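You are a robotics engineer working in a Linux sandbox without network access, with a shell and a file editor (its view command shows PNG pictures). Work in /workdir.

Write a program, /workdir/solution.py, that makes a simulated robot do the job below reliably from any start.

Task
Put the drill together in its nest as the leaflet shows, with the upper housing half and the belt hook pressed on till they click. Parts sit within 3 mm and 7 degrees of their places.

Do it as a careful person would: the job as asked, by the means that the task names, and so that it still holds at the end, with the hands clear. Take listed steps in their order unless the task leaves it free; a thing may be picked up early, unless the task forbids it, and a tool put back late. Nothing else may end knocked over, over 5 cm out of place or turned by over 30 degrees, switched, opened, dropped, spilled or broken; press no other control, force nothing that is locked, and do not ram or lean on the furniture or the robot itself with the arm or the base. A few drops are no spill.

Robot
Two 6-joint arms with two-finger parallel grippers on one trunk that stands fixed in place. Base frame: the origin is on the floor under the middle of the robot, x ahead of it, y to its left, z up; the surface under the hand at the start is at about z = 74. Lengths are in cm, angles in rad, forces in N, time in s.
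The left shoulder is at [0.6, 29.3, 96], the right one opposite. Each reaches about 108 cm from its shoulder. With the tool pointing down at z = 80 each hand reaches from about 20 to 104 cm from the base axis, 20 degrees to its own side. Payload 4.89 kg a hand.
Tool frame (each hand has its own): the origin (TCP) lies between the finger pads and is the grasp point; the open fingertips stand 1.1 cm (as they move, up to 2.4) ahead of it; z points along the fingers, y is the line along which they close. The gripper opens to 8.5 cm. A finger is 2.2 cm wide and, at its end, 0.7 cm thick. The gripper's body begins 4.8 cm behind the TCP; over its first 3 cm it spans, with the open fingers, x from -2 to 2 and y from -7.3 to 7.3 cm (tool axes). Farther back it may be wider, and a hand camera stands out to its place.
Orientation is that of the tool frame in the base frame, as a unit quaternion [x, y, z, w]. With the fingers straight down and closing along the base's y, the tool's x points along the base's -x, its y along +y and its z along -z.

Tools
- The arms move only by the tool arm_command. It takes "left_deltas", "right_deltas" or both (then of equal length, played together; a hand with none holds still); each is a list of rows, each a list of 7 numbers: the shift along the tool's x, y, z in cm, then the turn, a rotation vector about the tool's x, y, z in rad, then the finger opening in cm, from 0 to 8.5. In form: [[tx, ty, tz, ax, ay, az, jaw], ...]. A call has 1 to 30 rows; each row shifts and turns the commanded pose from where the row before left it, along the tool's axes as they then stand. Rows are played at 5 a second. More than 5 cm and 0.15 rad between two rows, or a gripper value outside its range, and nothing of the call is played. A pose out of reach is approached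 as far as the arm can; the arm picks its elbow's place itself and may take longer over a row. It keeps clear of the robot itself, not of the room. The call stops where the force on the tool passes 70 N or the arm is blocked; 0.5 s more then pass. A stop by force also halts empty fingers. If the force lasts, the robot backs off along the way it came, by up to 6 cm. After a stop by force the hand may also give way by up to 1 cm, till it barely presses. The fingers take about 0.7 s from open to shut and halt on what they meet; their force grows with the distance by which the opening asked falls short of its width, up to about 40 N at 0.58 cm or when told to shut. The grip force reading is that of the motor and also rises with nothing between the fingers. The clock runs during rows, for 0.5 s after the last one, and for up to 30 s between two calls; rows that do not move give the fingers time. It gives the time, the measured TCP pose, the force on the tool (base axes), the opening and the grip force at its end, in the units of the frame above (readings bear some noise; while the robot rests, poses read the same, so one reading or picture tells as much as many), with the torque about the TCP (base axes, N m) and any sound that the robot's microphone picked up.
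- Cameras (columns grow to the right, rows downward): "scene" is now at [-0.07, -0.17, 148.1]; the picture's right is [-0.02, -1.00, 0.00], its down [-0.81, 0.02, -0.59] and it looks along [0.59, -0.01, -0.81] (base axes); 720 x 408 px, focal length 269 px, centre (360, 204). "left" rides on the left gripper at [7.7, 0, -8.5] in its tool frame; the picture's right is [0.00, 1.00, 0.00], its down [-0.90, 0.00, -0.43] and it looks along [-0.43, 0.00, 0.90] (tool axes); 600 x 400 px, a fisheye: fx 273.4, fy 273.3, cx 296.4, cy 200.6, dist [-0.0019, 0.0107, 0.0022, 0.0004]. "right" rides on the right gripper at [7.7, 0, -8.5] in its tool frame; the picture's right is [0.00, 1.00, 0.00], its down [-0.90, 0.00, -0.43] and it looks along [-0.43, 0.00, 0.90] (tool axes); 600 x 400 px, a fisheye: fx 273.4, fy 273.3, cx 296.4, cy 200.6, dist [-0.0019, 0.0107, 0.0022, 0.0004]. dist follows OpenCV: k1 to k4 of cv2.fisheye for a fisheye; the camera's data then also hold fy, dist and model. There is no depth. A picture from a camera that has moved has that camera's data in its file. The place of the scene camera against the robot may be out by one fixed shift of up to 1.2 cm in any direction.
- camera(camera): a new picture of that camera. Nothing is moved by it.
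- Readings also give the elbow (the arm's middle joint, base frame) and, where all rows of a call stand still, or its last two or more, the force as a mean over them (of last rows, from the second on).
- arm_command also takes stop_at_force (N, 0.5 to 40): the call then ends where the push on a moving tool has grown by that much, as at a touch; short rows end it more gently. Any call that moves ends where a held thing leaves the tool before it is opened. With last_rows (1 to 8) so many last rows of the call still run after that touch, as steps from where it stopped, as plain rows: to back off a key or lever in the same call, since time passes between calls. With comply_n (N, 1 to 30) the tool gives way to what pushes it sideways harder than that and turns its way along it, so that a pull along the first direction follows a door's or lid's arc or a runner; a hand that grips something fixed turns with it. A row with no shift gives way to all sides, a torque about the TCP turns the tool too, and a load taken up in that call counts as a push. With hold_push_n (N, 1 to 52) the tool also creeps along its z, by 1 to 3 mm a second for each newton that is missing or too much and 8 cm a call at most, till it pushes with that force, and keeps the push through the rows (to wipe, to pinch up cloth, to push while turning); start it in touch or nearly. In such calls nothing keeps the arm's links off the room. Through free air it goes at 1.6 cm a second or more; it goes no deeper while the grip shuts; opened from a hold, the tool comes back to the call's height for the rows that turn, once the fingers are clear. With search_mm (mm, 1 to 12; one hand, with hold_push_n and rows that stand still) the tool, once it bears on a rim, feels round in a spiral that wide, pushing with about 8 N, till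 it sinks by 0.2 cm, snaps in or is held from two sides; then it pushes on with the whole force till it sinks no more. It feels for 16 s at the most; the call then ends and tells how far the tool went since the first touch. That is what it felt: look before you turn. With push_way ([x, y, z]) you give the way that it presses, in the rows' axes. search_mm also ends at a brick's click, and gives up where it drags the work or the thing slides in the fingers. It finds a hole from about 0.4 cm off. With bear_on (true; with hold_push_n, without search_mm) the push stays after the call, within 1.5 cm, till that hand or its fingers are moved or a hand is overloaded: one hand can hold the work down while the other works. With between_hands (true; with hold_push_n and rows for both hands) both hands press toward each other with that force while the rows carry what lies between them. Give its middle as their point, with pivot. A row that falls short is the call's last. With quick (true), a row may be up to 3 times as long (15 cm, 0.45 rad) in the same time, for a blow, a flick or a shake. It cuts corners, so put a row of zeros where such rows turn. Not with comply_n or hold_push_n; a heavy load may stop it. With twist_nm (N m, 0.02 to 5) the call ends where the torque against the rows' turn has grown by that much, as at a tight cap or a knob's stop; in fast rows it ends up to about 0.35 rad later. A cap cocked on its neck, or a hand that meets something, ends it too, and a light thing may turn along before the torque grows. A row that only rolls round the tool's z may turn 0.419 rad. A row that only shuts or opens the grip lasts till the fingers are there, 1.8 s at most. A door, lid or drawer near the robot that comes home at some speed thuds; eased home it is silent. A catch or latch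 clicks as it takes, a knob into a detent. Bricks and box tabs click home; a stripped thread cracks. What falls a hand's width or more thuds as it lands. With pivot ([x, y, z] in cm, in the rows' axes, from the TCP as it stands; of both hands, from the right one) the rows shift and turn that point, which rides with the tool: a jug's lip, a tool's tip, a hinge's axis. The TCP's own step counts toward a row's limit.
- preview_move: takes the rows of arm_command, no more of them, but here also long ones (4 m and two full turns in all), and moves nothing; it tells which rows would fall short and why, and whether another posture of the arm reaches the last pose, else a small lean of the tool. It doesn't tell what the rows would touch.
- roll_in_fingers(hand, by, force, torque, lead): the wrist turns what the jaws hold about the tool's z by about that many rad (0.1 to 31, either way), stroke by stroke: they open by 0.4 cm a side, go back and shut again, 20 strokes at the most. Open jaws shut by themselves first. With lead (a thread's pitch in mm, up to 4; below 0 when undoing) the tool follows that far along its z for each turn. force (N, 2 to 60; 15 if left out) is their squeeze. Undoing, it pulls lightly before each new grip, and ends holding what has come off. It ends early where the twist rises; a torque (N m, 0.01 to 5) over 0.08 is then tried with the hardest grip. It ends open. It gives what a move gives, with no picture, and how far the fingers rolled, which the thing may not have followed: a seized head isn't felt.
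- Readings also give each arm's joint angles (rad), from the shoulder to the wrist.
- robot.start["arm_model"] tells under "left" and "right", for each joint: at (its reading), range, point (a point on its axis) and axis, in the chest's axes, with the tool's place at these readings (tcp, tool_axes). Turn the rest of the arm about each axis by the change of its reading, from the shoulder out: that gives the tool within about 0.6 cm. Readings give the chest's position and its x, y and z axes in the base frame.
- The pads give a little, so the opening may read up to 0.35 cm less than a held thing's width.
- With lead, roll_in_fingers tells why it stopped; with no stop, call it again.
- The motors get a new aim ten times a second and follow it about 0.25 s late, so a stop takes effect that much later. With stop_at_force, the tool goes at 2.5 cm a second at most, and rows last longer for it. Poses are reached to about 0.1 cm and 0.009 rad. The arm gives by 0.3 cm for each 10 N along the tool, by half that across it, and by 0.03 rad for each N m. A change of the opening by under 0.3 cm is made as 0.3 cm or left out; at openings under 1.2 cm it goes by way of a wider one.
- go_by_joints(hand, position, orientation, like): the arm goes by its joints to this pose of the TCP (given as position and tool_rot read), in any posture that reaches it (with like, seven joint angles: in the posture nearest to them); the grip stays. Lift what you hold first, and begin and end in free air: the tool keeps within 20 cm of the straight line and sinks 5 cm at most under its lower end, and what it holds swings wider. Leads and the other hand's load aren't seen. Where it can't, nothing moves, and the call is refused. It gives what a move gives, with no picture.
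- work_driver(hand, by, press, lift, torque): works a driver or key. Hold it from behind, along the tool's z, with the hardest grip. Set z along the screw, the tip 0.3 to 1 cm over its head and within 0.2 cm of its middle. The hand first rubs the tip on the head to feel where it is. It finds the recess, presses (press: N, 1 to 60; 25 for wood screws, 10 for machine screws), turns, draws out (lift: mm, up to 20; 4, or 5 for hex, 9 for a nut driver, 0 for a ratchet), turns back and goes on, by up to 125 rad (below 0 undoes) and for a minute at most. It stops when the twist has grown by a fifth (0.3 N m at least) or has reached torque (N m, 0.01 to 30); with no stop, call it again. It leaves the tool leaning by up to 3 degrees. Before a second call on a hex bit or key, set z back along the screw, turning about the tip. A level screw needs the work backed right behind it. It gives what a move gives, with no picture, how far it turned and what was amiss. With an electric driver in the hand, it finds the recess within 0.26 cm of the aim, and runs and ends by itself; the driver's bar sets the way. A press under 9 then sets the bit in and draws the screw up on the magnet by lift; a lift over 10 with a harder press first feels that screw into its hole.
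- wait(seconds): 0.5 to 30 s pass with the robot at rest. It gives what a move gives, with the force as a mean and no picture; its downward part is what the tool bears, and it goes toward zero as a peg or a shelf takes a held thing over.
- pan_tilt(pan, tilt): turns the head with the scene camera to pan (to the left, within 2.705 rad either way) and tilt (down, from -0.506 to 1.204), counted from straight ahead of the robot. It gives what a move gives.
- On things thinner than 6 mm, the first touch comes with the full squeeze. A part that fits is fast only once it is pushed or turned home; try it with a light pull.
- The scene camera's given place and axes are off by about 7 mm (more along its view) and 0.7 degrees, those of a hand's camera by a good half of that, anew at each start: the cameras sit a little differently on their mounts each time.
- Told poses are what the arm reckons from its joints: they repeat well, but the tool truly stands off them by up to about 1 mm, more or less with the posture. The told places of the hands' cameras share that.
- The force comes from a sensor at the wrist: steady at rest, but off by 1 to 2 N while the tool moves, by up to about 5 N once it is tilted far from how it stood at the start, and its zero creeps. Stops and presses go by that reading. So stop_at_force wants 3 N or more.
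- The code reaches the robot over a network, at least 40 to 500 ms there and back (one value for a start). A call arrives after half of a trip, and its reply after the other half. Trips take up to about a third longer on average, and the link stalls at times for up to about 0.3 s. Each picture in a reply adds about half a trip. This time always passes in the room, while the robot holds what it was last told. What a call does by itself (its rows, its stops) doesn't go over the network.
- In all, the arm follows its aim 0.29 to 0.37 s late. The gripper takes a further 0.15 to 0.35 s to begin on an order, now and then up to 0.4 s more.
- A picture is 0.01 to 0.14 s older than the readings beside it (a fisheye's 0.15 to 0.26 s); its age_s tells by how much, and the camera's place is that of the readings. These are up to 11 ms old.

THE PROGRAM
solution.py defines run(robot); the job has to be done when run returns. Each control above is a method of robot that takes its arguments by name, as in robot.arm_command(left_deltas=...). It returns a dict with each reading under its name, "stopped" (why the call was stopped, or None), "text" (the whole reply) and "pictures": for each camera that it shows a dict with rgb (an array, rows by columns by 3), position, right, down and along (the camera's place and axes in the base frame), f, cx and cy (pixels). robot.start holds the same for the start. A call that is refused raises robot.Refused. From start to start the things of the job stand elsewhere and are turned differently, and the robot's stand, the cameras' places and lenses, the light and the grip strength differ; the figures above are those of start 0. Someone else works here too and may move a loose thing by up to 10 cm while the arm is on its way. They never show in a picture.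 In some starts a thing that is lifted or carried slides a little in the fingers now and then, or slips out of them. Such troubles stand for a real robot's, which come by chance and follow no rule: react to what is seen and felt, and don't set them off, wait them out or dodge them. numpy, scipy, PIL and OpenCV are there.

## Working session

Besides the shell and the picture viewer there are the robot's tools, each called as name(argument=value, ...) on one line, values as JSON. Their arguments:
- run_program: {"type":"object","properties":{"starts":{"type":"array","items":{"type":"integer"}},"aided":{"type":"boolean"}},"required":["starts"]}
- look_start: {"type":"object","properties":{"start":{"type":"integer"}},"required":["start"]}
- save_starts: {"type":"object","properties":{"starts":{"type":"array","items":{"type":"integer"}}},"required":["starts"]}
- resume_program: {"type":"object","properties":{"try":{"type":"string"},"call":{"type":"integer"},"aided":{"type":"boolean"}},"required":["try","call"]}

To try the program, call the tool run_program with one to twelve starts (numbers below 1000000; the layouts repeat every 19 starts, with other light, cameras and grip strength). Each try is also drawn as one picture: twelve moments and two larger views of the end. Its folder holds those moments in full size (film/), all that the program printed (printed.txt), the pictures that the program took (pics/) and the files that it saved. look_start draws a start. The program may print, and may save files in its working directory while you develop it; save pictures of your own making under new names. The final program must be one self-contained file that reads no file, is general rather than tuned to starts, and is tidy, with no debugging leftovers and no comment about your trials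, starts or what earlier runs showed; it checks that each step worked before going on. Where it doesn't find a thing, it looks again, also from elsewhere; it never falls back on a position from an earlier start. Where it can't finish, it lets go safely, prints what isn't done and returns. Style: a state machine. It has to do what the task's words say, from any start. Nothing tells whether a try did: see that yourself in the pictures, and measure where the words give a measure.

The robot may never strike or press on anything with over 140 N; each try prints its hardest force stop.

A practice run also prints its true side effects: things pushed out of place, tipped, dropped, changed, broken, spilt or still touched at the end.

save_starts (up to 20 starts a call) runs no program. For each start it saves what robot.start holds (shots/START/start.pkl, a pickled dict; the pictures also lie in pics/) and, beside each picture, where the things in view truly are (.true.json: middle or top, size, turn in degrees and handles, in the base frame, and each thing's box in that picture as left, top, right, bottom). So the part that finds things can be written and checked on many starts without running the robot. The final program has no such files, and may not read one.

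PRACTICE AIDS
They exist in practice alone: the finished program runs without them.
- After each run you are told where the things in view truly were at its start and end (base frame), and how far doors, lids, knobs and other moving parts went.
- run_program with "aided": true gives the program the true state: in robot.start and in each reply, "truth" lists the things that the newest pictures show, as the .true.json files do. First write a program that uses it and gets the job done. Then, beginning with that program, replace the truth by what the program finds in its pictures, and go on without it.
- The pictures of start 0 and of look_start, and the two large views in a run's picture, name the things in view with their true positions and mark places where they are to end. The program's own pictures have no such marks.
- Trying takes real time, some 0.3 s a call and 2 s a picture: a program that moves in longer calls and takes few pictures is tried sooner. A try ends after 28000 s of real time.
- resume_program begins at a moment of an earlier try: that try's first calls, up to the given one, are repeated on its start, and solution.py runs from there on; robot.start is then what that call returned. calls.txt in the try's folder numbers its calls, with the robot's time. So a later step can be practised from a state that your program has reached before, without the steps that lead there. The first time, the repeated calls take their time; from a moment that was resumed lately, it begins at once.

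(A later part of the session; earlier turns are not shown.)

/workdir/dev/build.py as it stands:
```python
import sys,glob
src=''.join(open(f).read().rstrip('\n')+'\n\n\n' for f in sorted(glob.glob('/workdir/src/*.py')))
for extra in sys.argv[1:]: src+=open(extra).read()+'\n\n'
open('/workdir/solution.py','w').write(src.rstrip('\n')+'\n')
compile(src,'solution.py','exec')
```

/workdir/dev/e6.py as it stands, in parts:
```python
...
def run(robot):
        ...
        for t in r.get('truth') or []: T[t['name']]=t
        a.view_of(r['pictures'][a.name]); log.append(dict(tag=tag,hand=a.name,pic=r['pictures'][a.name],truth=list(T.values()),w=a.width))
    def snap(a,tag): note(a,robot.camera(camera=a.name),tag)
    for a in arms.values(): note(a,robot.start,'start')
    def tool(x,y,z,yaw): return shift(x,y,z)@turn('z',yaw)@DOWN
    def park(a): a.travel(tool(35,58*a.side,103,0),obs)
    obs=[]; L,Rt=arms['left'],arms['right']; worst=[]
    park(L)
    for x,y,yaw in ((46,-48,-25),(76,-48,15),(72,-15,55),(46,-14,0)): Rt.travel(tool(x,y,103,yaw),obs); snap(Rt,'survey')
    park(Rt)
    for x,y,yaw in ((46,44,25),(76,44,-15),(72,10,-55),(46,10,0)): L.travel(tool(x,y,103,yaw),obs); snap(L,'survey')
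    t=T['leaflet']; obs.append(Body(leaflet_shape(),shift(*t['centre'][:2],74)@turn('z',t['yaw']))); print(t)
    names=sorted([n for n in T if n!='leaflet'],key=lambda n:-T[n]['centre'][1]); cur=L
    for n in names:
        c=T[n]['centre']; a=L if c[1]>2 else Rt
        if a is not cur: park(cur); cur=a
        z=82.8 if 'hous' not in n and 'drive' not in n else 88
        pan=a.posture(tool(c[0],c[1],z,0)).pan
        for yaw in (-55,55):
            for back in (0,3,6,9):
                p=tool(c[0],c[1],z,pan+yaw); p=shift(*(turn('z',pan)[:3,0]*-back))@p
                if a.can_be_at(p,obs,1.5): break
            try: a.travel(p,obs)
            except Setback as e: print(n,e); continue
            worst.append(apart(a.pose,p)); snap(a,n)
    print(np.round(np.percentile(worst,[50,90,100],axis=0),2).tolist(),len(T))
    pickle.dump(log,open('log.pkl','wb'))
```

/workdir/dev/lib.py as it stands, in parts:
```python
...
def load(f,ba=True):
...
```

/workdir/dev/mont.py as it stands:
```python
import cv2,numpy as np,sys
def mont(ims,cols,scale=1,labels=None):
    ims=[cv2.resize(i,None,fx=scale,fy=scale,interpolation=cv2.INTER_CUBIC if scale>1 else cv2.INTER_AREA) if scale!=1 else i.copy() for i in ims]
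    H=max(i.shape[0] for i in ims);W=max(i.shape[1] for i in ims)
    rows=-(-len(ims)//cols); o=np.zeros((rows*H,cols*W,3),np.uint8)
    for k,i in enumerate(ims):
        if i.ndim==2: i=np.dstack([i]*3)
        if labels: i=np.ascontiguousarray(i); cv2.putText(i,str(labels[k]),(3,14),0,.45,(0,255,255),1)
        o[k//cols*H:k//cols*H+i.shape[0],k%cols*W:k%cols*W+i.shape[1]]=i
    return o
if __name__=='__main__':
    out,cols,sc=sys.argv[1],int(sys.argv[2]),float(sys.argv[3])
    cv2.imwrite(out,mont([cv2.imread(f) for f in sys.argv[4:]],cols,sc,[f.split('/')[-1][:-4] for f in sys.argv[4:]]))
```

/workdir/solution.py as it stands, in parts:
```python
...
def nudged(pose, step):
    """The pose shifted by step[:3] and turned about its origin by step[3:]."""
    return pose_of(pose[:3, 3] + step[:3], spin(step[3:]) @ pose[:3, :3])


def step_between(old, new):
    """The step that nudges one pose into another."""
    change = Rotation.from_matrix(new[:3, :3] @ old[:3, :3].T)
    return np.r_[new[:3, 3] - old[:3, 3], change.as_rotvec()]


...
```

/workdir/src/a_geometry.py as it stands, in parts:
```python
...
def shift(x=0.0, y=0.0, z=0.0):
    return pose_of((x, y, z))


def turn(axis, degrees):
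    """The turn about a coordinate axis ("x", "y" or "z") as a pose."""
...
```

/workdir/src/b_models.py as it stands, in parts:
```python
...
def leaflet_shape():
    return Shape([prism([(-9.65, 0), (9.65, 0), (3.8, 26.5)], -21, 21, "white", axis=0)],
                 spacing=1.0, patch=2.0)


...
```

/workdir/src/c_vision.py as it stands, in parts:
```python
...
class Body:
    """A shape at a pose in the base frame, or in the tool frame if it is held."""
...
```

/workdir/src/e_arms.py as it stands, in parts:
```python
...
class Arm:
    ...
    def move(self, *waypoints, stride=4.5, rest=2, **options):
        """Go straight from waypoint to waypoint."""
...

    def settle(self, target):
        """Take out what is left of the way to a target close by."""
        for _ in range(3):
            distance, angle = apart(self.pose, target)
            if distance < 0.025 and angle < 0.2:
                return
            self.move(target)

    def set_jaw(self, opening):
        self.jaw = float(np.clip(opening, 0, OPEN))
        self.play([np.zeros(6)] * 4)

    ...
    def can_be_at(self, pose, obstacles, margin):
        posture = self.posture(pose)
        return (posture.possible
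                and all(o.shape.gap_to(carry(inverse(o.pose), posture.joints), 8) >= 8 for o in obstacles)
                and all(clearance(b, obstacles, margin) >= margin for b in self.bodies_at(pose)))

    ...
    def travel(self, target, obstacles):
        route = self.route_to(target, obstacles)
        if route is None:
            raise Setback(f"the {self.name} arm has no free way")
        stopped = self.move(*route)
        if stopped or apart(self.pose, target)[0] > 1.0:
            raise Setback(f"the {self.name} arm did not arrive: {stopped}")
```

```bash
cd /workdir; head -c 3200 runs/009_start0/printed.txt | cut -c1-400
```

```text
x .02 [0.  0.  0.  0.  0.1 0.1 0.1 0.1 0.1] [ 0.1  -0.   -0.01] [-0.2  0.   0. ]
x .07 [0.07 0.17 0.29 0.29] [ 0.29 -0.01  0.  ] [0. 0. 0.]
x .13 [0.19 0.25 0.36 0.57] [ 0.57  0.04 -0.01] [0. 0. 0.]
x .23 [0.22 0.39 0.62 0.95] [ 0.95 -0.03 -0.02] [0.2 0.  0. ]
x -.37 [-0.44 -0.79 -1.15] [-1.15  0.02 -0.02] [-0.2  0.   0. ]
x .03 with z .5 [0.03 0.   0.11 0.09 0.18] [ 0.18 -0.01  2.5 ] [0. 0. 0.]
rx .2 [0.  0.  1.  0.8 0.8 0.8 0.8 1.8] [ 0.    0.02 -0.01] [1.8 0.  0. ]
rx 1.3 [0.8 2.6 3.4 5.2] [ 0.01 -0.04  0.  ] [5.2 0.  0. ]
rx 2.3 [-2.6 -4.6 -7.2 -9.2] [-0.03 -0.02  0.02] [-9.2  -0.01 -0.2 ]
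rz .3 [-0.   0.8  0.8  0.8  1.8  1.8] [-0.01  0.01 -0.01] [ 0.   -0.02  1.8 ]
time_s: 57.5
left_position: [55.74, 6.35, 109.09]
left_tool_rot: [0.0, 1.0, 0.0, 0.001]
left_ft_force: [0.3, 0.6, -0.1]
left_wrist_torque: [-0.09, 0.05, 0.01]
left_grip_width: 8.52
left_grasp_force: 0.0
left_joint angles: [0.401, 0.255, 0.0, 1.414, 1.67, 1.571, 0.401]
left_elbow: [15.61, 37.2, 137.11]
right_position: [54.11, -59.99, 87.56]
right_tool_rot: [0.008, 1.0, 0.011, 0.0]
right_ft_force: [0.1, -0.1, 1.0]
right_wrist_torque: [0.0, -0.01, 0.0]
right_grip_width: 8.52
right_grasp_force: 0.1
right_joint angles: [-0.63, 0.236, 0.0, 2.04, 2.265, 1.553, -0.614]
right_elbow: [14.4, -47.3, 137.31]
right joints allow a turn about the tool's z of: [3.665, -2.443]
chest position: [-0.01, 0.02, 95.99]
chest axes: [[1.0, 0.0, 0.0], [0.0, 1.0, 0.0], [0.0, 0.0, 1.0]]
head pan, tilt: [-0.019, 0.937]
{'stopped': None, 'text': 'every row is in reach', 'every row is in reach': '', 'truth': [{'name': 'lower housing half', 'centre': [59.4, 13.0, 76.3], 'size': [12.4, 20.2, 4.5], 'yaw': -90.0, 'tilt': 0, 'foot_top_z': [74.0, 78.5]}, {'name': 'drive unit', 'centre': [49.8, -16.3, 77.2], 'size': [19.4, 5.1, 5.1], 'yaw': -21.0, 'tilt': 12, 'foot_top_z': [73.3, 81.0]}, {'name': 'speed trigger', 'centre
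{'stopped': None, 'text': 'right hand would fall short: row 1 (row 1: joint 3 at its end (1 is at the shoulder); short by 94.7 cm and 0.0 rad; no clear posture reaches the last pose from here)', 'right hand would fall short': 'row 1 (row 1: jo
```

```bash
cd /workdir
python - <<'E'
s=open('/workdir/src/e_arms.py').read()
a=s.index('    def settle('); b=s.index('    def set_jaw')
s=s[:a]+'''    def settle(self, target):
        """Creep up on a target close by. The arm moves in steps of about 1 mm and half
        a degree, so the demands are eased from try to try."""
        for ease in (1.0, 1.2, 1.4, 1.7, 2.0):
            step = step_between(self.pose, target)
            if np.linalg.norm(step[:2]) < 0.04 * ease and abs(step[3:]).max() < 0.004 * ease:
                return
            self.move(nudged(self.pose, 0.7 * step), rest=1)

'''+s[b:]
open('/workdir/src/e_arms.py','w').write(s)
E
python dev/build.py dev/e6.py
```

```text
(no output)
```

run_program(starts=[0,4], aided=true)

```text
start 0: the program ran to its end; ended at 122 s after 59 calls; force stops 0; side effects: none; picture: runs/010_start0/film.png
truly, at the start (base frame, cm): lower housing half middle [59.4, 13.0, 76.3], turned -90.0 degrees; drive unit middle [49.8, -16.3, 77.2], turned -21.0 degrees; speed trigger middle [62.7, -53.9, 74.9], turned -33.0 degrees; motor controller middle [43.0, -45.5, 74.9], turned 87.0 degrees; terminal block middle [45.0, -37.9, 75.4], turned -113.0 degrees; lamp module middle [65.2, -15.5, 75.7], turned 62.0 degrees; gear selector middle [62.1, -34.9, 74.9], turned -101.0 degrees; reversing bar middle [51.5, -48.5, 77.4], turned -90.0 degrees; upper housing half middle [57.6, 33.5, 76.3], turned -169.0 degrees; belt hook middle [43.9, 22.6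, 74.7], turned -178.0 degrees
truly, at the end (base frame, cm): lower housing half middle [59.4, 13.0, 76.3], turned -90.0 degrees; drive unit middle [49.8, -16.3, 77.2], turned -21.0 degrees; speed trigger middle [62.7, -53.9, 74.9], turned -33.0 degrees; motor controller middle [43.0, -45.5, 74.9], turned 87.0 degrees; terminal block middle [45.0, -37.9, 75.4], turned -113.0 degrees; lamp module middle [65.2, -15.5, 75.7], turned 62.0 degrees; gear selector middle [62.1, -34.9, 74.9], turned -101.0 degrees; reversing bar middle [51.5, -48.5, 77.4], turned -90.0 degrees; upper housing half middle [57.6, 33.5, 76.3], turned -169.0 degrees; belt hook middle [43.9, 22.6, 74.7], turned -178.0 degrees
{'name': 'leaflet', 'centre': [89.7, -16.1, 87.3], 'size': [42.0, 19.3, 26.5], 'yaw': -94.0, 'tilt': 0, 'foot_top_z': [74.0, 100.5]}
[[0.06, 0.22], [0.1, 0.37], [0.17, 0.57]] 11

start 4: the program ran to its end; ended at 125 s after 59 calls; force stops 0; side effects: none; picture: runs/010_start4/film.png
truly, at the start (base frame, cm): lower housing half middle [73.9, 13.9, 75.9], turned -88.0 degrees; drive unit middle [64.4, -11.1, 76.7], turned 154.0 degrees; speed trigger middle [66.7, -31.4, 75.1], turned 128.0 degrees; motor controller middle [80.3, -4.9, 75.7], turned 105.0 degrees; terminal block middle [71.2, -51.6, 75.4], turned -163.0 degrees; lamp module middle [79.1, 3.6, 75.7], turned -37.0 degrees; gear selector middle [88.2, -32.0, 75.5], turned -162.0 degrees; reversing bar middle [71.5, -43.5, 77.4], turned -90.0 degrees; upper housing half middle [92.4, 40.8, 76.3], turned 5.0 degrees; belt hook middle [88.1, 24.9, 74.7], turned 88.0 degrees
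truly, at the end (base frame, cm): lower housing half middle [73.9, 13.9, 75.9], turned -88.0 degrees; drive unit middle [64.4, -11.1, 76.7], turned 154.0 degrees; speed trigger middle [66.7, -31.4, 75.1], turned 128.0 degrees; motor controller middle [80.3, -4.9, 75.7], turned 105.0 degrees; terminal block middle [71.2, -51.6, 75.4], turned -163.0 degrees; lamp module middle [79.1, 3.6, 75.7], turned -37.0 degrees; reversing bar middle [71.5, -43.5, 77.4], turned -90.0 degrees; upper housing half middle [92.4, 40.8, 76.3], turned 5.0 degrees; belt hook middle [88.1, 24.9, 74.7], turned 88.0 degrees
{'name': 'leaflet', 'centre': [104.8, -4.6, 87.3], 'size': [42.0, 19.3, 26.5], 'yaw': -87.0, 'tilt': 0, 'foot_top_z': [74.0, 100.5]}
[[0.09, 0.32], [0.17, 0.55], [0.31, 0.59]] 11
```

```bash
cd /workdir; cat > dev/t1.py <<'E'
from lib import *
V=load('010_start4')
cv2.imwrite('v/a.png',mont([v.rgb[...,::-1] for v in V[:20]],5,.64,[v.tag for v in V]))
E
python dev/t1.py
```

```text
(no output)
```

View /workdir/v/a.png

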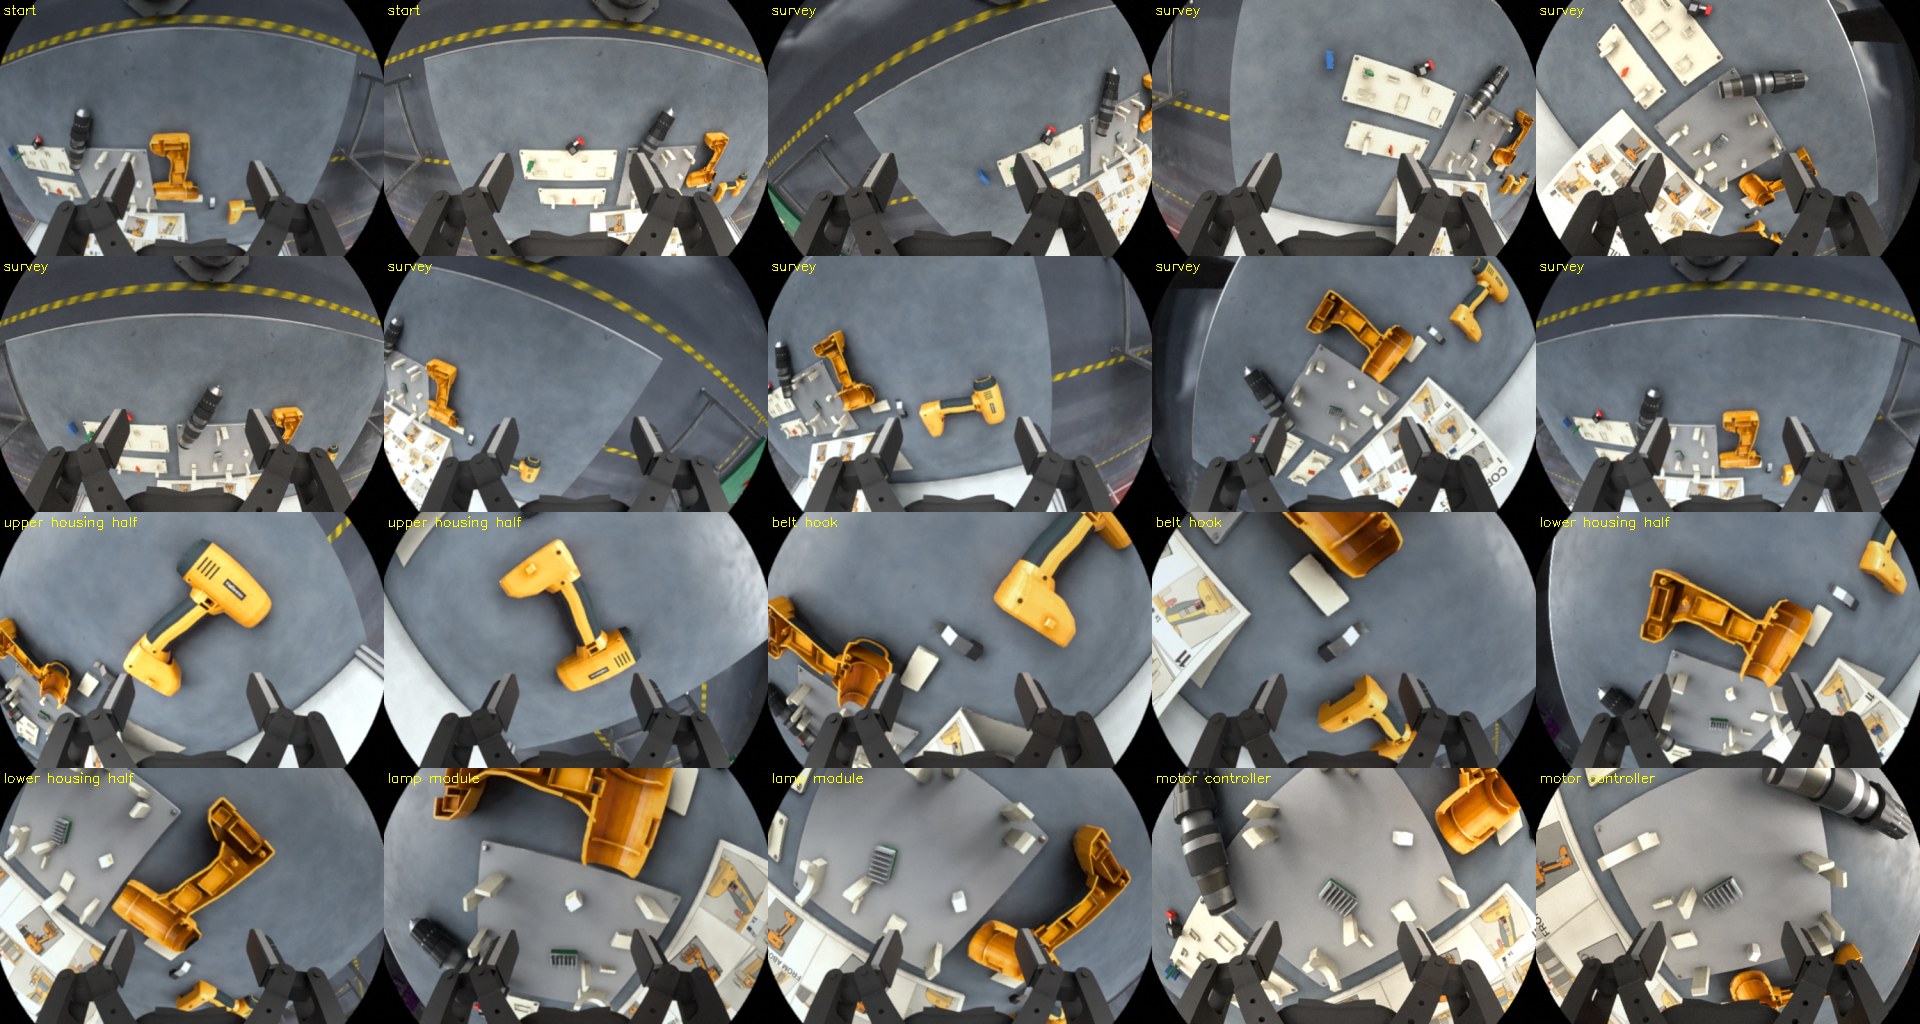

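```bash
cd /workdir; python - <<'E'
s=open('dev/e6.py').read()
a=s.index("    for x,y,yaw in ((46,-48"); b=s.index("    names=sorted")
s=s[:a]+'''    N=np.add(T['reversing bar']['centre'][:2],(7.9,41.5)) if 'reversing bar' in T else np.array([69,0.])
    Rt.travel(tool(N[0]-2,N[1]-8,103,30),obs); snap(Rt,'survey')
    t=T['leaflet']; obs.append(Body(leaflet_shape(),shift(*t['centre'][:2],74)@turn('z',t['yaw'])))
    for a,spots in ((Rt,((7,-14,60),(7,-38,10),(-15,-36,-20),(-15,-10,0))),(L,((-15,10,0),(-15,34,20),(7,36,-10),(5,10,-60)))):
        for x,y,yaw in spots:
            for back in range(0,20,2):
                p=tool(N[0]+x-back,N[1]+y,94,yaw)
                if a.can_be_at(p,obs,2): break
            a.travel(p,obs); snap(a,'survey')
        if a is Rt: park(Rt)
'''+s[b:]
s=s.replace("    print(np.round(np.percentile(worst,[50,90,100],axis=0),2).tolist(),len(T))\n","")
open('dev/e6.py','w').write(s)
E
python dev/build.py dev/e6.py; rm -rf runs/010_*/pics runs/00[2-9]_*/pics runs/00[2-9]_*/film; df -h . | tail -1
```

```text
/dev/vda        252G  1.8G   80G   3% /
```

run_program(starts=[1,2,3,5,6,7,8,9,10], aided=true)

```text
start 1: the program ran to its end; ended at 139 s after 61 calls; force stops 0; side effects: none; picture: runs/011_start1/film.png
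truly, at the start (base frame, cm): lower housing half middle [79.4, 28.0, 76.3], turned -90.0 degrees; drive unit middle [70.6, -3.4, 77.3], turned -176.0 degrees; speed trigger middle [84.8, -5.5, 75.7], turned 128.0 degrees; motor controller middle [69.0, -11.6, 75.5], turned -51.0 degrees; terminal block middle [81.2, -18.3, 74.6], turned 69.0 degrees; lamp module middle [82.0, 9.4, 75.7], turned 35.0 degrees; gear selector middle [77.1, -20.6, 75.1], turned -6.0 degrees; reversing bar middle [71.5, -33.5, 77.4], turned -90.0 degrees; upper housing half middle [83.8, 47.6, 76.3], turned -119.0 degrees; belt hook middle [58.6, 16.8, 74.7], turned 10.0 degrees
truly, at the end (base frame, cm): lower housing half middle [79.4, 28.0, 76.3], turned -90.0 degrees; drive unit middle [70.6, -3.4, 77.3], turned -176.0 degrees; speed trigger middle [84.8, -5.5, 75.7], turned 128.0 degrees; motor controller middle [69.0, -11.6, 75.5], turned -51.0 degrees; terminal block middle [81.2, -18.3, 74.6], turned 69.0 degrees; lamp module middle [82.0, 9.4, 75.7], turned 35.0 degrees; gear selector middle [77.1, -20.6, 75.1], turned -6.0 degrees; reversing bar middle [71.5, -33.5, 77.4], turned -90.0 degrees; upper housing half middle [83.8, 47.6, 76.3], turned -119.0 degrees; belt hook middle [58.6, 16.8, 74.7], turned 10.0 degrees

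start 2: the program ran to its end; ended at 151 s after 61 calls; force stops 0; side effects: none; picture: runs/011_start2/film.png
truly, at the start (base frame, cm): lower housing half middle [59.4, 28.0, 76.3], turned -90.0 degrees; drive unit middle [53.2, 1.1, 77.3], turned 6.0 degrees; speed trigger middle [41.2, -9.7, 74.9], turned 0.0 degrees; motor controller middle [47.3, -30.5, 75.2], turned -109.0 degrees; terminal block middle [61.3, -16.7, 74.6], turned -71.0 degrees; lamp module middle [64.9, -34.7, 74.5], turned -94.0 degrees; gear selector middle [81.2, -23.4, 74.9], turned 10.0 degrees; reversing bar middle [51.5, -33.5, 77.4], turned -90.0 degrees; upper housing half middle [65.1, 54.3, 76.3], turned 141.0 degrees; belt hook middle [47.9, 47.6, 74.7], turned 113.0 degrees; leaflet middle [82.4, 5.4, 87.3], turned -87.0 degrees
truly, at the end (base frame, cm): lower housing half middle [59.4, 28.0, 76.3], turned -90.0 degrees; drive unit middle [53.2, 1.1, 77.3], turned 6.0 degrees; speed trigger middle [41.2, -9.7, 74.9], turned 0.0 degrees; motor controller middle [47.3, -30.5, 75.2], turned -109.0 degrees; terminal block middle [61.3, -16.7, 74.6], turned -71.0 degrees; lamp module middle [64.9, -34.7, 74.5], turned -94.0 degrees; gear selector middle [81.2, -23.4, 74.9], turned 10.0 degrees; reversing bar middle [51.5, -33.5, 77.4], turned -90.0 degrees; upper housing half middle [65.1, 54.3, 76.3], turned 141.0 degrees; belt hook middle [47.9, 47.6, 74.7], turned 113.0 degrees; leaflet middle [82.4, 5.4, 87.3], turned -87.0 degrees

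start 3: the program ran to its end; ended at 152 s after 61 calls; force stops 0; side effects: none; picture: runs/011_start3/film.png
truly, at the start (base frame, cm): lower housing half middle [74.4, 28.0, 76.3], turned -90.0 degrees; drive unit middle [71.3, -6.3, 77.3], turned 88.0 degrees; speed trigger middle [55.1, -0.4, 74.9], turned -175.0 degrees; motor controller middle [53.7, -14.5, 74.9], turned -100.0 degrees; terminal block middle [86.9, -8.6, 75.4], turned -138.0 degrees; lamp module middle [85.4, -18.5, 75.5], turned 64.0 degrees; gear selector middle [64.3, -12.0, 75.5], turned -174.0 degrees; reversing bar middle [66.5, -33.5, 77.4], turned -90.0 degrees; upper housing half middle [71.2, 52.8, 76.3], turned -75.0 degrees; belt hook middle [88.6, 13.3, 74.7], turned -20.0 degrees
truly, at the end (base frame, cm): lower housing half middle [74.4, 28.0, 76.3], turned -90.0 degrees; drive unit middle [71.3, -6.3, 77.3], turned 88.0 degrees; speed trigger middle [55.1, -0.4, 74.9], turned -175.0 degrees; motor controller middle [53.7, -14.5, 74.9], turned -100.0 degrees; terminal block middle [86.9, -8.6, 75.4], turned -138.0 degrees; reversing bar middle [66.5, -33.5, 77.4], turned -90.0 degrees; upper housing half middle [71.2, 52.8, 76.3], turned -75.0 degrees; belt hook middle [88.6, 13.3, 74.7], turned -20.0 degrees

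start 5: the program ran to its end; ended at 130 s after 61 calls; force stops 0; side effects: none; picture: runs/011_start5/film.png
truly, at the start (base frame, cm): lower housing half middle [63.8, 18.8, 76.2], turned -177.0 degrees; drive unit middle [87.0, -27.8, 77.6], turned -90.0 degrees; speed trigger middle [60.0, -37.8, 74.9], turned -16.0 degrees; motor controller middle [87.7, -4.9, 75.7], turned -127.0 degrees; terminal block middle [47.9, -18.0, 75.4], turned -30.0 degrees; lamp module middle [82.6, -43.6, 74.9], turned 34.0 degrees; gear selector middle [76.2, -11.9, 75.7], turned 131.0 degrees; reversing bar middle [71.5, -38.5, 77.4], turned -90.0 degrees; upper housing half middle [85.9, 43.2, 76.3], turned 13.0 degrees; belt hook middle [64.3, 4.0, 74.7], turned -61.0 degrees
truly, at the end (base frame, cm): lower housing half middle [63.8, 18.8, 76.2], turned -177.0 degrees; drive unit middle [87.0, -27.8, 77.6], turned -90.0 degrees; speed trigger middle [60.0, -37.8, 74.9], turned -16.0 degrees; motor controller middle [87.7, -4.9, 75.7], turned -127.0 degrees; terminal block middle [47.9, -18.0, 75.4], turned -30.0 degrees; lamp module middle [82.6, -43.6, 74.9], turned 34.0 degrees; gear selector middle [76.2, -11.9, 75.7], turned 131.0 degrees; reversing bar middle [71.5, -38.5, 77.4], turned -90.0 degrees; upper housing half middle [85.9, 43.2, 76.3], turned 13.0 degrees; belt hook middle [64.3, 4.0, 74.7], turned -61.0 degrees; leaflet middle [107.0, -12.0, 87.3], turned -87.0 degrees

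start 6: the program ran to its end; ended at 159 s after 61 calls; force stops 0; side effects: none; picture: runs/011_start6/film.png
truly, at the start (base frame, cm): lower housing half middle [59.4, 3.0, 76.3], turned -90.0 degrees; drive unit middle [73.7, -65.8, 76.5], turned -142.0 degrees; speed trigger middle [46.2, -11.3, 75.3], turned 135.0 degrees; motor controller middle [47.8, -55.9, 75.2], turned 8.0 degrees; terminal block middle [55.9, -23.9, 76.2], turned -126.0 degrees; lamp module middle [69.9, -18.0, 75.7], turned 88.0 degrees; gear selector middle [60.9, -31.6, 75.7], turned -40.0 degrees; reversing bar middle [51.5, -58.5, 77.4], turned -90.0 degrees; upper housing half middle [51.8, 28.7, 76.3], turned 176.0 degrees; belt hook middle [73.7, -10.4, 74.7], turned 165.0 degrees; leaflet middle [88.0, -14.5, 87.3], turned -90.0 degrees
truly, at the end (base frame, cm): lower housing half middle [59.4, 3.0, 76.3], turned -90.0 degrees; drive unit middle [73.7, -65.8, 76.5], turned -142.0 degrees; speed trigger middle [46.2, -11.3, 75.3], turned 135.0 degrees; motor controller middle [47.8, -55.9, 75.2], turned 8.0 degrees; terminal block middle [55.9, -23.9, 76.2], turned -126.0 degrees; lamp module middle [69.9, -18.0, 75.7], turned 88.0 degrees; gear selector middle [60.9, -31.6, 75.7], turned -40.0 degrees; reversing bar middle [51.5, -58.5, 77.4], turned -90.0 degrees; upper housing half middle [51.8, 28.7, 76.3], turned 176.0 degrees; belt hook middle [73.7, -10.4, 74.7], turned 165.0 degrees

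start 7: the program ran to its end; ended at 144 s after 61 calls; force stops 0; side effects: none; picture: runs/011_start7/film.png
truly, at the start (base frame, cm): lower housing half middle [63.8, 18.7, 76.3], turned -86.0 degrees; drive unit middle [77.0, -22.8, 77.6], turned -90.0 degrees; speed trigger middle [72.5, 0.0, 75.7], turned 38.0 degrees; motor controller middle [68.8, 6.9, 75.7], turned -22.0 degrees; terminal block middle [60.5, -39.3, 74.6], turned -27.0 degrees; lamp module middle [64.1, 7.9, 75.7], turned -54.0 degrees; gear selector middle [49.2, -16.6, 74.9], turned -160.0 degrees; reversing bar middle [61.5, -33.5, 77.4], turned -90.0 degrees; upper housing half middle [67.4, 54.2, 76.3], turned -84.0 degrees; belt hook middle [59.2, 32.1, 74.7], turned 155.0 degrees; leaflet middle [98.3, 14.9, 87.3], turned -93.0 degrees
truly, at the end (base frame, cm): lower housing half middle [63.8, 18.7, 76.3], turned -86.0 degrees; drive unit middle [77.0, -22.8, 77.6], turned -90.0 degrees; speed trigger middle [72.5, 0.0, 75.7], turned 38.0 degrees; motor controller middle [68.8, 6.9, 75.7], turned -22.0 degrees; terminal block middle [55.0, -40.1, 74.6], turned -27.0 degrees; lamp module middle [64.1, 7.9, 75.7], turned -54.0 degrees; gear selector middle [49.2, -16.6, 74.9], turned -160.0 degrees; reversing bar middle [61.5, -33.5, 77.4], turned -90.0 degrees; upper housing half middle [67.4, 54.2, 76.3], turned -84.0 degrees; belt hook middle [59.2, 32.1, 74.7], turned 155.0 degrees

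start 8: the program ran to its end; ended at 130 s after 61 calls; force stops 0; side effects: none; picture: runs/011_start8/film.png
truly, at the start (base frame, cm): lower housing half middle [74.4, 28.0, 76.3], turned -90.0 degrees; drive unit middle [91.2, -22.8, 76.5], turned 0.0 degrees; speed trigger middle [52.0, -3.3, 74.9], turned 59.0 degrees; motor controller middle [57.5, -1.6, 74.9], turned -13.0 degrees; terminal block middle [88.4, -11.3, 75.4], turned -103.0 degrees; lamp module middle [95.3, -17.8, 74.9], turned 136.0 degrees; gear selector middle [68.4, -16.6, 75.5], turned -176.0 degrees; reversing bar middle [66.5, -33.5, 77.4], turned -90.0 degrees; upper housing half middle [63.0, 52.3, 76.3], turned -151.0 degrees; belt hook middle [59.2, 6.8, 74.7], turned 59.0 degrees
truly, at the end (base frame, cm): lower housing half middle [74.4, 28.0, 76.3], turned -90.0 degrees; drive unit middle [91.2, -22.8, 76.5], turned 0.0 degrees; speed trigger middle [52.0, -3.3, 74.9], turned 59.0 degrees; motor controller middle [57.5, -1.6, 74.9], turned -13.0 degrees; terminal block middle [88.4, -11.3, 75.4], turned -103.0 degrees; lamp module middle [95.3, -17.8, 74.9], turned 136.0 degrees; gear selector middle [68.4, -16.6, 75.5], turned -176.0 degrees; reversing bar middle [66.5, -33.5, 77.4], turned -90.0 degrees; upper housing half middle [63.0, 52.3, 76.3], turned -151.0 degrees; belt hook middle [59.2, 6.8, 74.7], turned 59.0 degrees

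start 9: the program ran to its end; ended at 151 s after 61 calls; force stops 0; side effects: none; picture: runs/011_start9/film.png
truly, at the start (base frame, cm): lower housing half middle [62.7, 24.6, 76.2], turned -93.0 degrees; drive unit middle [66.6, -9.2, 76.5], turned 170.0 degrees; speed trigger middle [71.2, -24.3, 75.5], turned 50.0 degrees; motor controller middle [47.3, 9.0, 74.9], turned -169.0 degrees; terminal block middle [44.5, -23.8, 75.4], turned -168.0 degrees; lamp module middle [61.5, 7.4, 75.7], turned -171.0 degrees; gear selector middle [45.0, 2.8, 74.5], turned -2.0 degrees; reversing bar middle [56.5, -33.5, 77.4], turned -90.0 degrees; upper housing half middle [74.0, 42.2, 76.3], turned -95.0 degrees; belt hook middle [43.1, 30.8, 74.7], turned -92.0 degrees; leaflet middle [90.5, -2.3, 87.3], turned -95.0 degrees
truly, at the end (base frame, cm): lower housing half middle [62.7, 24.6, 76.2], turned -93.0 degrees; drive unit middle [66.6, -9.2, 76.5], turned 170.0 degrees; speed trigger middle [71.2, -24.3, 75.5], turned 50.0 degrees; motor controller middle [47.3, 9.0, 74.9], turned -169.0 degrees; terminal block middle [44.5, -23.8, 75.4], turned -168.0 degrees; lamp module middle [61.5, 7.4, 75.7], turned -171.0 degrees; gear selector middle [45.0, 2.8, 74.5], turned -2.0 degrees; reversing bar middle [56.5, -33.5, 77.4], turned -90.0 degrees; upper housing half middle [74.0, 42.2, 76.3], turned -95.0 degrees; belt hook middle [43.1, 30.8, 74.7], turned -92.0 degrees

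start 10: the program ran to its end; ended at 154 s after 61 calls; force stops 0; side effects: none; picture: runs/011_start10/film.png
truly, at the start (base frame, cm): lower housing half middle [79.2, 16.6, 76.4], turned 130.0 degrees; drive unit middle [58.6, -7.2, 76.6], turned -15.0 degrees; speed trigger middle [82.8, -23.2, 75.5], turned 12.0 degrees; motor controller middle [76.6, -5.6, 75.7], turned -80.0 degrees; terminal block middle [46.1, -36.1, 75.4], turned -94.0 degrees; gear selector middle [91.0, -24.6, 74.9], turned 96.0 degrees; reversing bar middle [66.5, -38.5, 77.4], turned -90.0 degrees; upper housing half middle [59.9, 39.8, 76.3], turned -63.0 degrees; belt hook middle [76.2, 35.6, 74.7], turned 131.0 degrees
truly, at the end (base frame, cm): lower housing half middle [79.2, 16.6, 76.4], turned 130.0 degrees; drive unit middle [58.6, -7.2, 76.6], turned -15.0 degrees; speed trigger middle [82.8, -23.2, 75.5], turned 12.0 degrees; motor controller middle [76.6, -5.6, 75.7], turned -80.0 degrees; terminal block middle [46.1, -36.1, 75.4], turned -94.0 degrees; lamp module middle [90.3, -1.7, 74.9], turned 114.0 degrees; gear selector middle [91.0, -24.6, 74.9], turned 96.0 degrees; reversing bar middle [66.5, -38.5, 77.4], turned -90.0 degrees; upper housing half middle [59.9, 39.8, 76.3], turned -63.0 degrees; belt hook middle [76.2, 35.6, 74.7], turned 131.0 degrees
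```

run_program(starts=[11,12,13,14,15,16,17,18], aided=true)

```text
start 11: the program ran to its end; ended at 130 s after 61 calls; force stops 0; side effects: none; picture: runs/012_start11/film.png
truly, at the start (base frame, cm): lower housing half middle [65.2, 13.2, 76.1], turned -64.0 degrees; drive unit middle [72.1, -26.4, 77.0], turned -8.0 degrees; speed trigger middle [59.7, -14.4, 74.9], turned 100.0 degrees; motor controller middle [70.4, -1.2, 75.7], turned 10.0 degrees; terminal block middle [57.1, -27.4, 75.4], turned 130.0 degrees; lamp module middle [58.1, -8.0, 74.9], turned -148.0 degrees; gear selector middle [86.3, -6.1, 75.7], turned 41.0 degrees; reversing bar middle [66.5, -38.5, 77.4], turned -90.0 degrees; upper housing half middle [74.1, 37.3, 76.3], turned -89.0 degrees; belt hook middle [75.5, 47.7, 74.7], turned -64.0 degrees
truly, at the end (base frame, cm): lower housing half middle [65.2, 13.2, 76.1], turned -64.0 degrees; drive unit middle [72.1, -26.4, 77.0], turned -8.0 degrees; speed trigger middle [59.7, -14.4, 74.9], turned 100.0 degrees; motor controller middle [70.4, -1.2, 75.7], turned 10.0 degrees; terminal block middle [57.1, -27.4, 75.4], turned 130.0 degrees; lamp module middle [58.1, -8.0, 74.9], turned -148.0 degrees; gear selector middle [86.3, -6.1, 75.7], turned 41.0 degrees; reversing bar middle [66.5, -38.5, 77.4], turned -90.0 degrees; upper housing half middle [74.1, 37.3, 76.3], turned -89.0 degrees; belt hook middle [75.5, 47.7, 74.7], turned -64.0 degrees

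start 12: the program ran to its end; ended at 129 s after 61 calls; force stops 0; side effects: none; picture: runs/012_start12/film.png
truly, at the start (base frame, cm): lower housing half middle [55.6, 16.0, 75.9], turned -60.0 degrees; drive unit middle [47.4, -13.9, 76.5], turned 88.0 degrees; speed trigger middle [62.8, -49.1, 74.9], turned -35.0 degrees; motor controller middle [71.8, -5.3, 75.7], turned 56.0 degrees; terminal block middle [78.3, -26.1, 76.0], turned -51.0 degrees; lamp module middle [57.0, -34.6, 74.7], turned 83.0 degrees; reversing bar middle [61.5, -38.5, 77.4], turned -90.0 degrees; upper housing half middle [58.7, 39.8, 76.3], turned 90.0 degrees; belt hook middle [72.6, 29.3, 74.7], turned 11.0 degrees
truly, at the end (base frame, cm): lower housing half middle [55.6, 16.0, 75.9], turned -60.0 degrees; drive unit middle [47.4, -13.9, 76.5], turned 88.0 degrees; speed trigger middle [62.8, -49.1, 74.9], turned -35.0 degrees; motor controller middle [67.8, -1.5, 75.7], turned 59.0 degrees; terminal block middle [78.3, -26.1, 76.0], turned -51.0 degrees; lamp module middle [57.0, -34.6, 74.7], turned 83.0 degrees; gear selector middle [87.2, -12.7, 74.5], turned -36.0 degrees; reversing bar middle [61.5, -38.5, 77.4], turned -90.0 degrees; upper housing half middle [58.7, 39.8, 76.3], turned 90.0 degrees; belt hook middle [72.6, 29.3, 74.7], turned 11.0 degrees

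start 13: the program ran to its end; ended at 133 s after 61 calls; force stops 0; side effects: none; picture: runs/012_start13/film.png
truly, at the start (base frame, cm): lower housing half middle [64.4, 18.0, 76.3], turned -90.0 degrees; drive unit middle [64.5, -15.3, 77.3], turned -36.0 degrees; speed trigger middle [78.8, 2.2, 75.3], turned -84.0 degrees; motor controller middle [52.2, -12.1, 75.4], turned 99.0 degrees; terminal block middle [60.0, -45.6, 76.0], turned -82.0 degrees; lamp module middle [68.3, -2.8, 75.7], turned -124.0 degrees; gear selector middle [41.2, -37.0, 74.9], turned 177.0 degrees; reversing bar middle [56.5, -43.5, 77.4], turned -90.0 degrees; upper housing half middle [48.6, 37.9, 76.3], turned 138.0 degrees; belt hook middle [42.8, 11.3, 74.7], turned 143.0 degrees; leaflet middle [94.0, -11.3, 87.3], turned -97.0 degrees
truly, at the end (base frame, cm): lower housing half middle [64.4, 18.0, 76.3], turned -90.0 degrees; drive unit middle [64.5, -15.3, 77.3], turned -36.0 degrees; speed trigger middle [78.8, 2.2, 75.3], turned -84.0 degrees; motor controller middle [52.2, -12.1, 75.4], turned 99.0 degrees; terminal block middle [60.0, -45.6, 76.0], turned -82.0 degrees; lamp module middle [68.3, -2.8, 75.7], turned -124.0 degrees; gear selector middle [41.2, -37.0, 74.9], turned 177.0 degrees; reversing bar middle [56.5, -43.5, 77.4], turned -90.0 degrees; upper housing half middle [48.6, 37.9, 76.3], turned 138.0 degrees; belt hook middle [42.8, 11.3, 74.7], turned 143.0 degrees

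start 14: the program ran to its end; ended at 137 s after 61 calls; force stops 0; side effects: none; picture: runs/012_start14/film.png
truly, at the start (base frame, cm): lower housing half middle [63.1, 28.3, 75.9], turned -88.0 degrees; drive unit middle [62.1, -7.2, 77.2], turned 14.0 degrees; speed trigger middle [61.0, 7.5, 75.7], turned 155.0 degrees; motor controller middle [46.9, -2.2, 75.4], turned -117.0 degrees; terminal block middle [36.7, -15.2, 75.4], turned 60.0 degrees; lamp module middle [58.4, -31.6, 75.5], turned 60.0 degrees; gear selector middle [44.0, -23.2, 74.9], turned 32.0 degrees; reversing bar middle [51.5, -33.5, 77.4], turned -90.0 degrees; upper housing half middle [52.4, 48.4, 76.3], turned -91.0 degrees; belt hook middle [40.8, 30.5, 74.7], turned 96.0 degrees
truly, at the end (base frame, cm): lower housing half middle [63.1, 28.3, 75.9], turned -88.0 degrees; drive unit middle [62.1, -7.2, 77.2], turned 14.0 degrees; speed trigger middle [61.0, 7.5, 75.7], turned 155.0 degrees; motor controller middle [46.9, -2.2, 75.4], turned -117.0 degrees; terminal block middle [36.7, -15.2, 75.4], turned 60.0 degrees; lamp module middle [58.4, -31.6, 75.5], turned 60.0 degrees; gear selector middle [44.0, -23.2, 74.9], turned 32.0 degrees; reversing bar middle [51.5, -33.5, 77.4], turned -90.0 degrees; upper housing half middle [52.4, 48.4, 76.3], turned -91.0 degrees; belt hook middle [40.8, 30.5, 74.7], turned 96.0 degrees

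start 15: the program ran to its end; ended at 131 s after 61 calls; force stops 0; side effects: none; picture: runs/012_start15/film.png
truly, at the start (base frame, cm): lower housing half middle [62.1, 17.4, 75.9], turned 90.0 degrees; drive unit middle [64.8, -15.6, 76.9], turned 32.0 degrees; speed trigger middle [50.5, -20.1, 75.5], turned 100.0 degrees; motor controller middle [45.7, -3.5, 75.0], turned -28.0 degrees; terminal block middle [49.9, -44.6, 74.6], turned 139.0 degrees; lamp module middle [65.4, -2.3, 75.7], turned 35.0 degrees; gear selector middle [67.5, -30.8, 75.5], turned 120.0 degrees; reversing bar middle [51.5, -38.5, 77.4], turned -90.0 degrees; upper housing half middle [69.3, 37.8, 76.3], turned -99.0 degrees; belt hook middle [47.9, 28.5, 74.7], turned 152.0 degrees
truly, at the end (base frame, cm): lower housing half middle [62.1, 17.4, 75.9], turned 90.0 degrees; drive unit middle [64.8, -15.6, 76.9], turned 32.0 degrees; speed trigger middle [50.5, -20.1, 75.5], turned 100.0 degrees; motor controller middle [45.7, -3.5, 75.0], turned -28.0 degrees; terminal block middle [49.9, -44.6, 74.6], turned 139.0 degrees; lamp module middle [65.4, -2.3, 75.7], turned 35.0 degrees; gear selector middle [67.5, -30.8, 75.5], turned 120.0 degrees; reversing bar middle [51.5, -38.5, 77.4], turned -90.0 degrees; upper housing half middle [69.3, 37.8, 76.3], turned -99.0 degrees; belt hook middle [47.9, 28.5, 74.7], turned 152.0 degrees

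start 16: the program ran to its end; ended at 128 s after 61 calls; force stops 0; side effects: none; picture: runs/012_start16/film.png
truly, at the start (base frame, cm): lower housing half middle [51.0, 29.2, 75.9], turned 23.0 degrees; drive unit middle [52.5, -4.0, 76.6], turned 156.0 degrees; speed trigger middle [71.6, -23.8, 75.3], turned 9.0 degrees; motor controller middle [53.8, -34.4, 74.9], turned 169.0 degrees; terminal block middle [74.1, -2.6, 76.2], turned 168.0 degrees; lamp module middle [69.6, 0.9, 75.7], turned 116.0 degrees; gear selector middle [59.1, -45.5, 74.9], turned -141.0 degrees; reversing bar middle [61.5, -38.5, 77.4], turned -90.0 degrees; upper housing half middle [76.7, 44.6, 76.3], turned 102.0 degrees; belt hook middle [55.5, 10.0, 74.7], turned 159.0 degrees
truly, at the end (base frame, cm): lower housing half middle [51.0, 29.2, 75.9], turned 23.0 degrees; drive unit middle [52.5, -4.0, 76.6], turned 156.0 degrees; speed trigger middle [71.6, -23.8, 75.3], turned 9.0 degrees; motor controller middle [53.8, -34.4, 74.9], turned 169.0 degrees; terminal block middle [74.1, -2.6, 76.2], turned 168.0 degrees; lamp module middle [69.6, 0.9, 75.7], turned 116.0 degrees; gear selector middle [59.1, -45.5, 74.9], turned -141.0 degrees; reversing bar middle [61.5, -38.5, 77.4], turned -90.0 degrees; upper housing half middle [76.7, 44.6, 76.3], turned 102.0 degrees; belt hook middle [55.5, 10.0, 74.7], turned 159.0 degrees

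start 17: the program ran to its end; ended at 134 s after 61 calls; force stops 0; side effects: none; picture: runs/012_start17/film.png
truly, at the start (base frame, cm): lower housing half middle [45.4, 19.9, 75.9], turned 132.0 degrees; drive unit middle [46.9, -21.2, 76.5], turned -105.0 degrees; speed trigger middle [66.6, -42.4, 74.9], turned 58.0 degrees; motor controller middle [79.4, 13.5, 74.9], turned -139.0 degrees; terminal block middle [58.9, -36.7, 76.0], turned -176.0 degrees; lamp module middle [77.1, -37.3, 74.9], turned -162.0 degrees; gear selector middle [51.7, 1.0, 74.5], turned 82.0 degrees; reversing bar middle [56.5, -33.5, 77.4], turned -90.0 degrees; upper housing half middle [73.2, 43.9, 76.3], turned 60.0 degrees; belt hook middle [49.6, 42.3, 74.7], turned -170.0 degrees
truly, at the end (base frame, cm): lower housing half middle [45.4, 19.9, 75.9], turned 132.0 degrees; drive unit middle [46.9, -21.2, 76.5], turned -105.0 degrees; speed trigger middle [66.6, -42.4, 74.9], turned 58.0 degrees; motor controller middle [79.4, 13.5, 74.9], turned -139.0 degrees; terminal block middle [58.9, -36.7, 76.0], turned -176.0 degrees; lamp module middle [77.1, -37.3, 74.9], turned -162.0 degrees; gear selector middle [51.7, 1.0, 74.5], turned 82.0 degrees; reversing bar middle [56.5, -33.5, 77.4], turned -90.0 degrees; upper housing half middle [73.2, 43.9, 76.3], turned 60.0 degrees; belt hook middle [49.6, 42.3, 74.7], turned -170.0 degrees

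start 18: the program ran to its end; ended at 134 s after 61 calls; force stops 0; side effects: none; picture: runs/012_start18/film.png
truly, at the start (base frame, cm): lower housing half middle [54.4, 13.2, 76.1], turned -109.0 degrees; drive unit middle [62.3, -51.6, 76.5], turned -168.0 degrees; speed trigger middle [65.9, -24.5, 75.1], turned -176.0 degrees; motor controller middle [79.9, -42.2, 74.9], turned -168.0 degrees; terminal block middle [46.4, -36.4, 75.4], turned -140.0 degrees; lamp module middle [47.0, 0.8, 74.9], turned 51.0 degrees; gear selector middle [57.7, -20.2, 75.5], turned 37.0 degrees; reversing bar middle [56.5, -43.5, 77.4], turned -90.0 degrees; upper housing half middle [63.8, 42.4, 76.3], turned 45.0 degrees; belt hook middle [70.4, 10.2, 74.7], turned -22.0 degrees; leaflet middle [93.8, -2.2, 87.3], turned -86.0 degrees
truly, at the end (base frame, cm): lower housing half middle [54.4, 13.2, 76.1], turned -109.0 degrees; drive unit middle [62.3, -51.6, 76.5], turned -168.0 degrees; speed trigger middle [65.9, -24.5, 75.1], turned -176.0 degrees; motor controller middle [79.9, -42.2, 74.9], turned -168.0 degrees; terminal block middle [46.4, -36.4, 75.4], turned -140.0 degrees; lamp module middle [47.0, 0.8, 74.9], turned 51.0 degrees; gear selector middle [57.7, -20.2, 75.5], turned 37.0 degrees; reversing bar middle [56.5, -43.5, 77.4], turned -90.0 degrees; upper housing half middle [63.8, 42.4, 76.3], turned 45.0 degrees; belt hook middle [70.4, 10.2, 74.7], turned -22.0 degrees
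```

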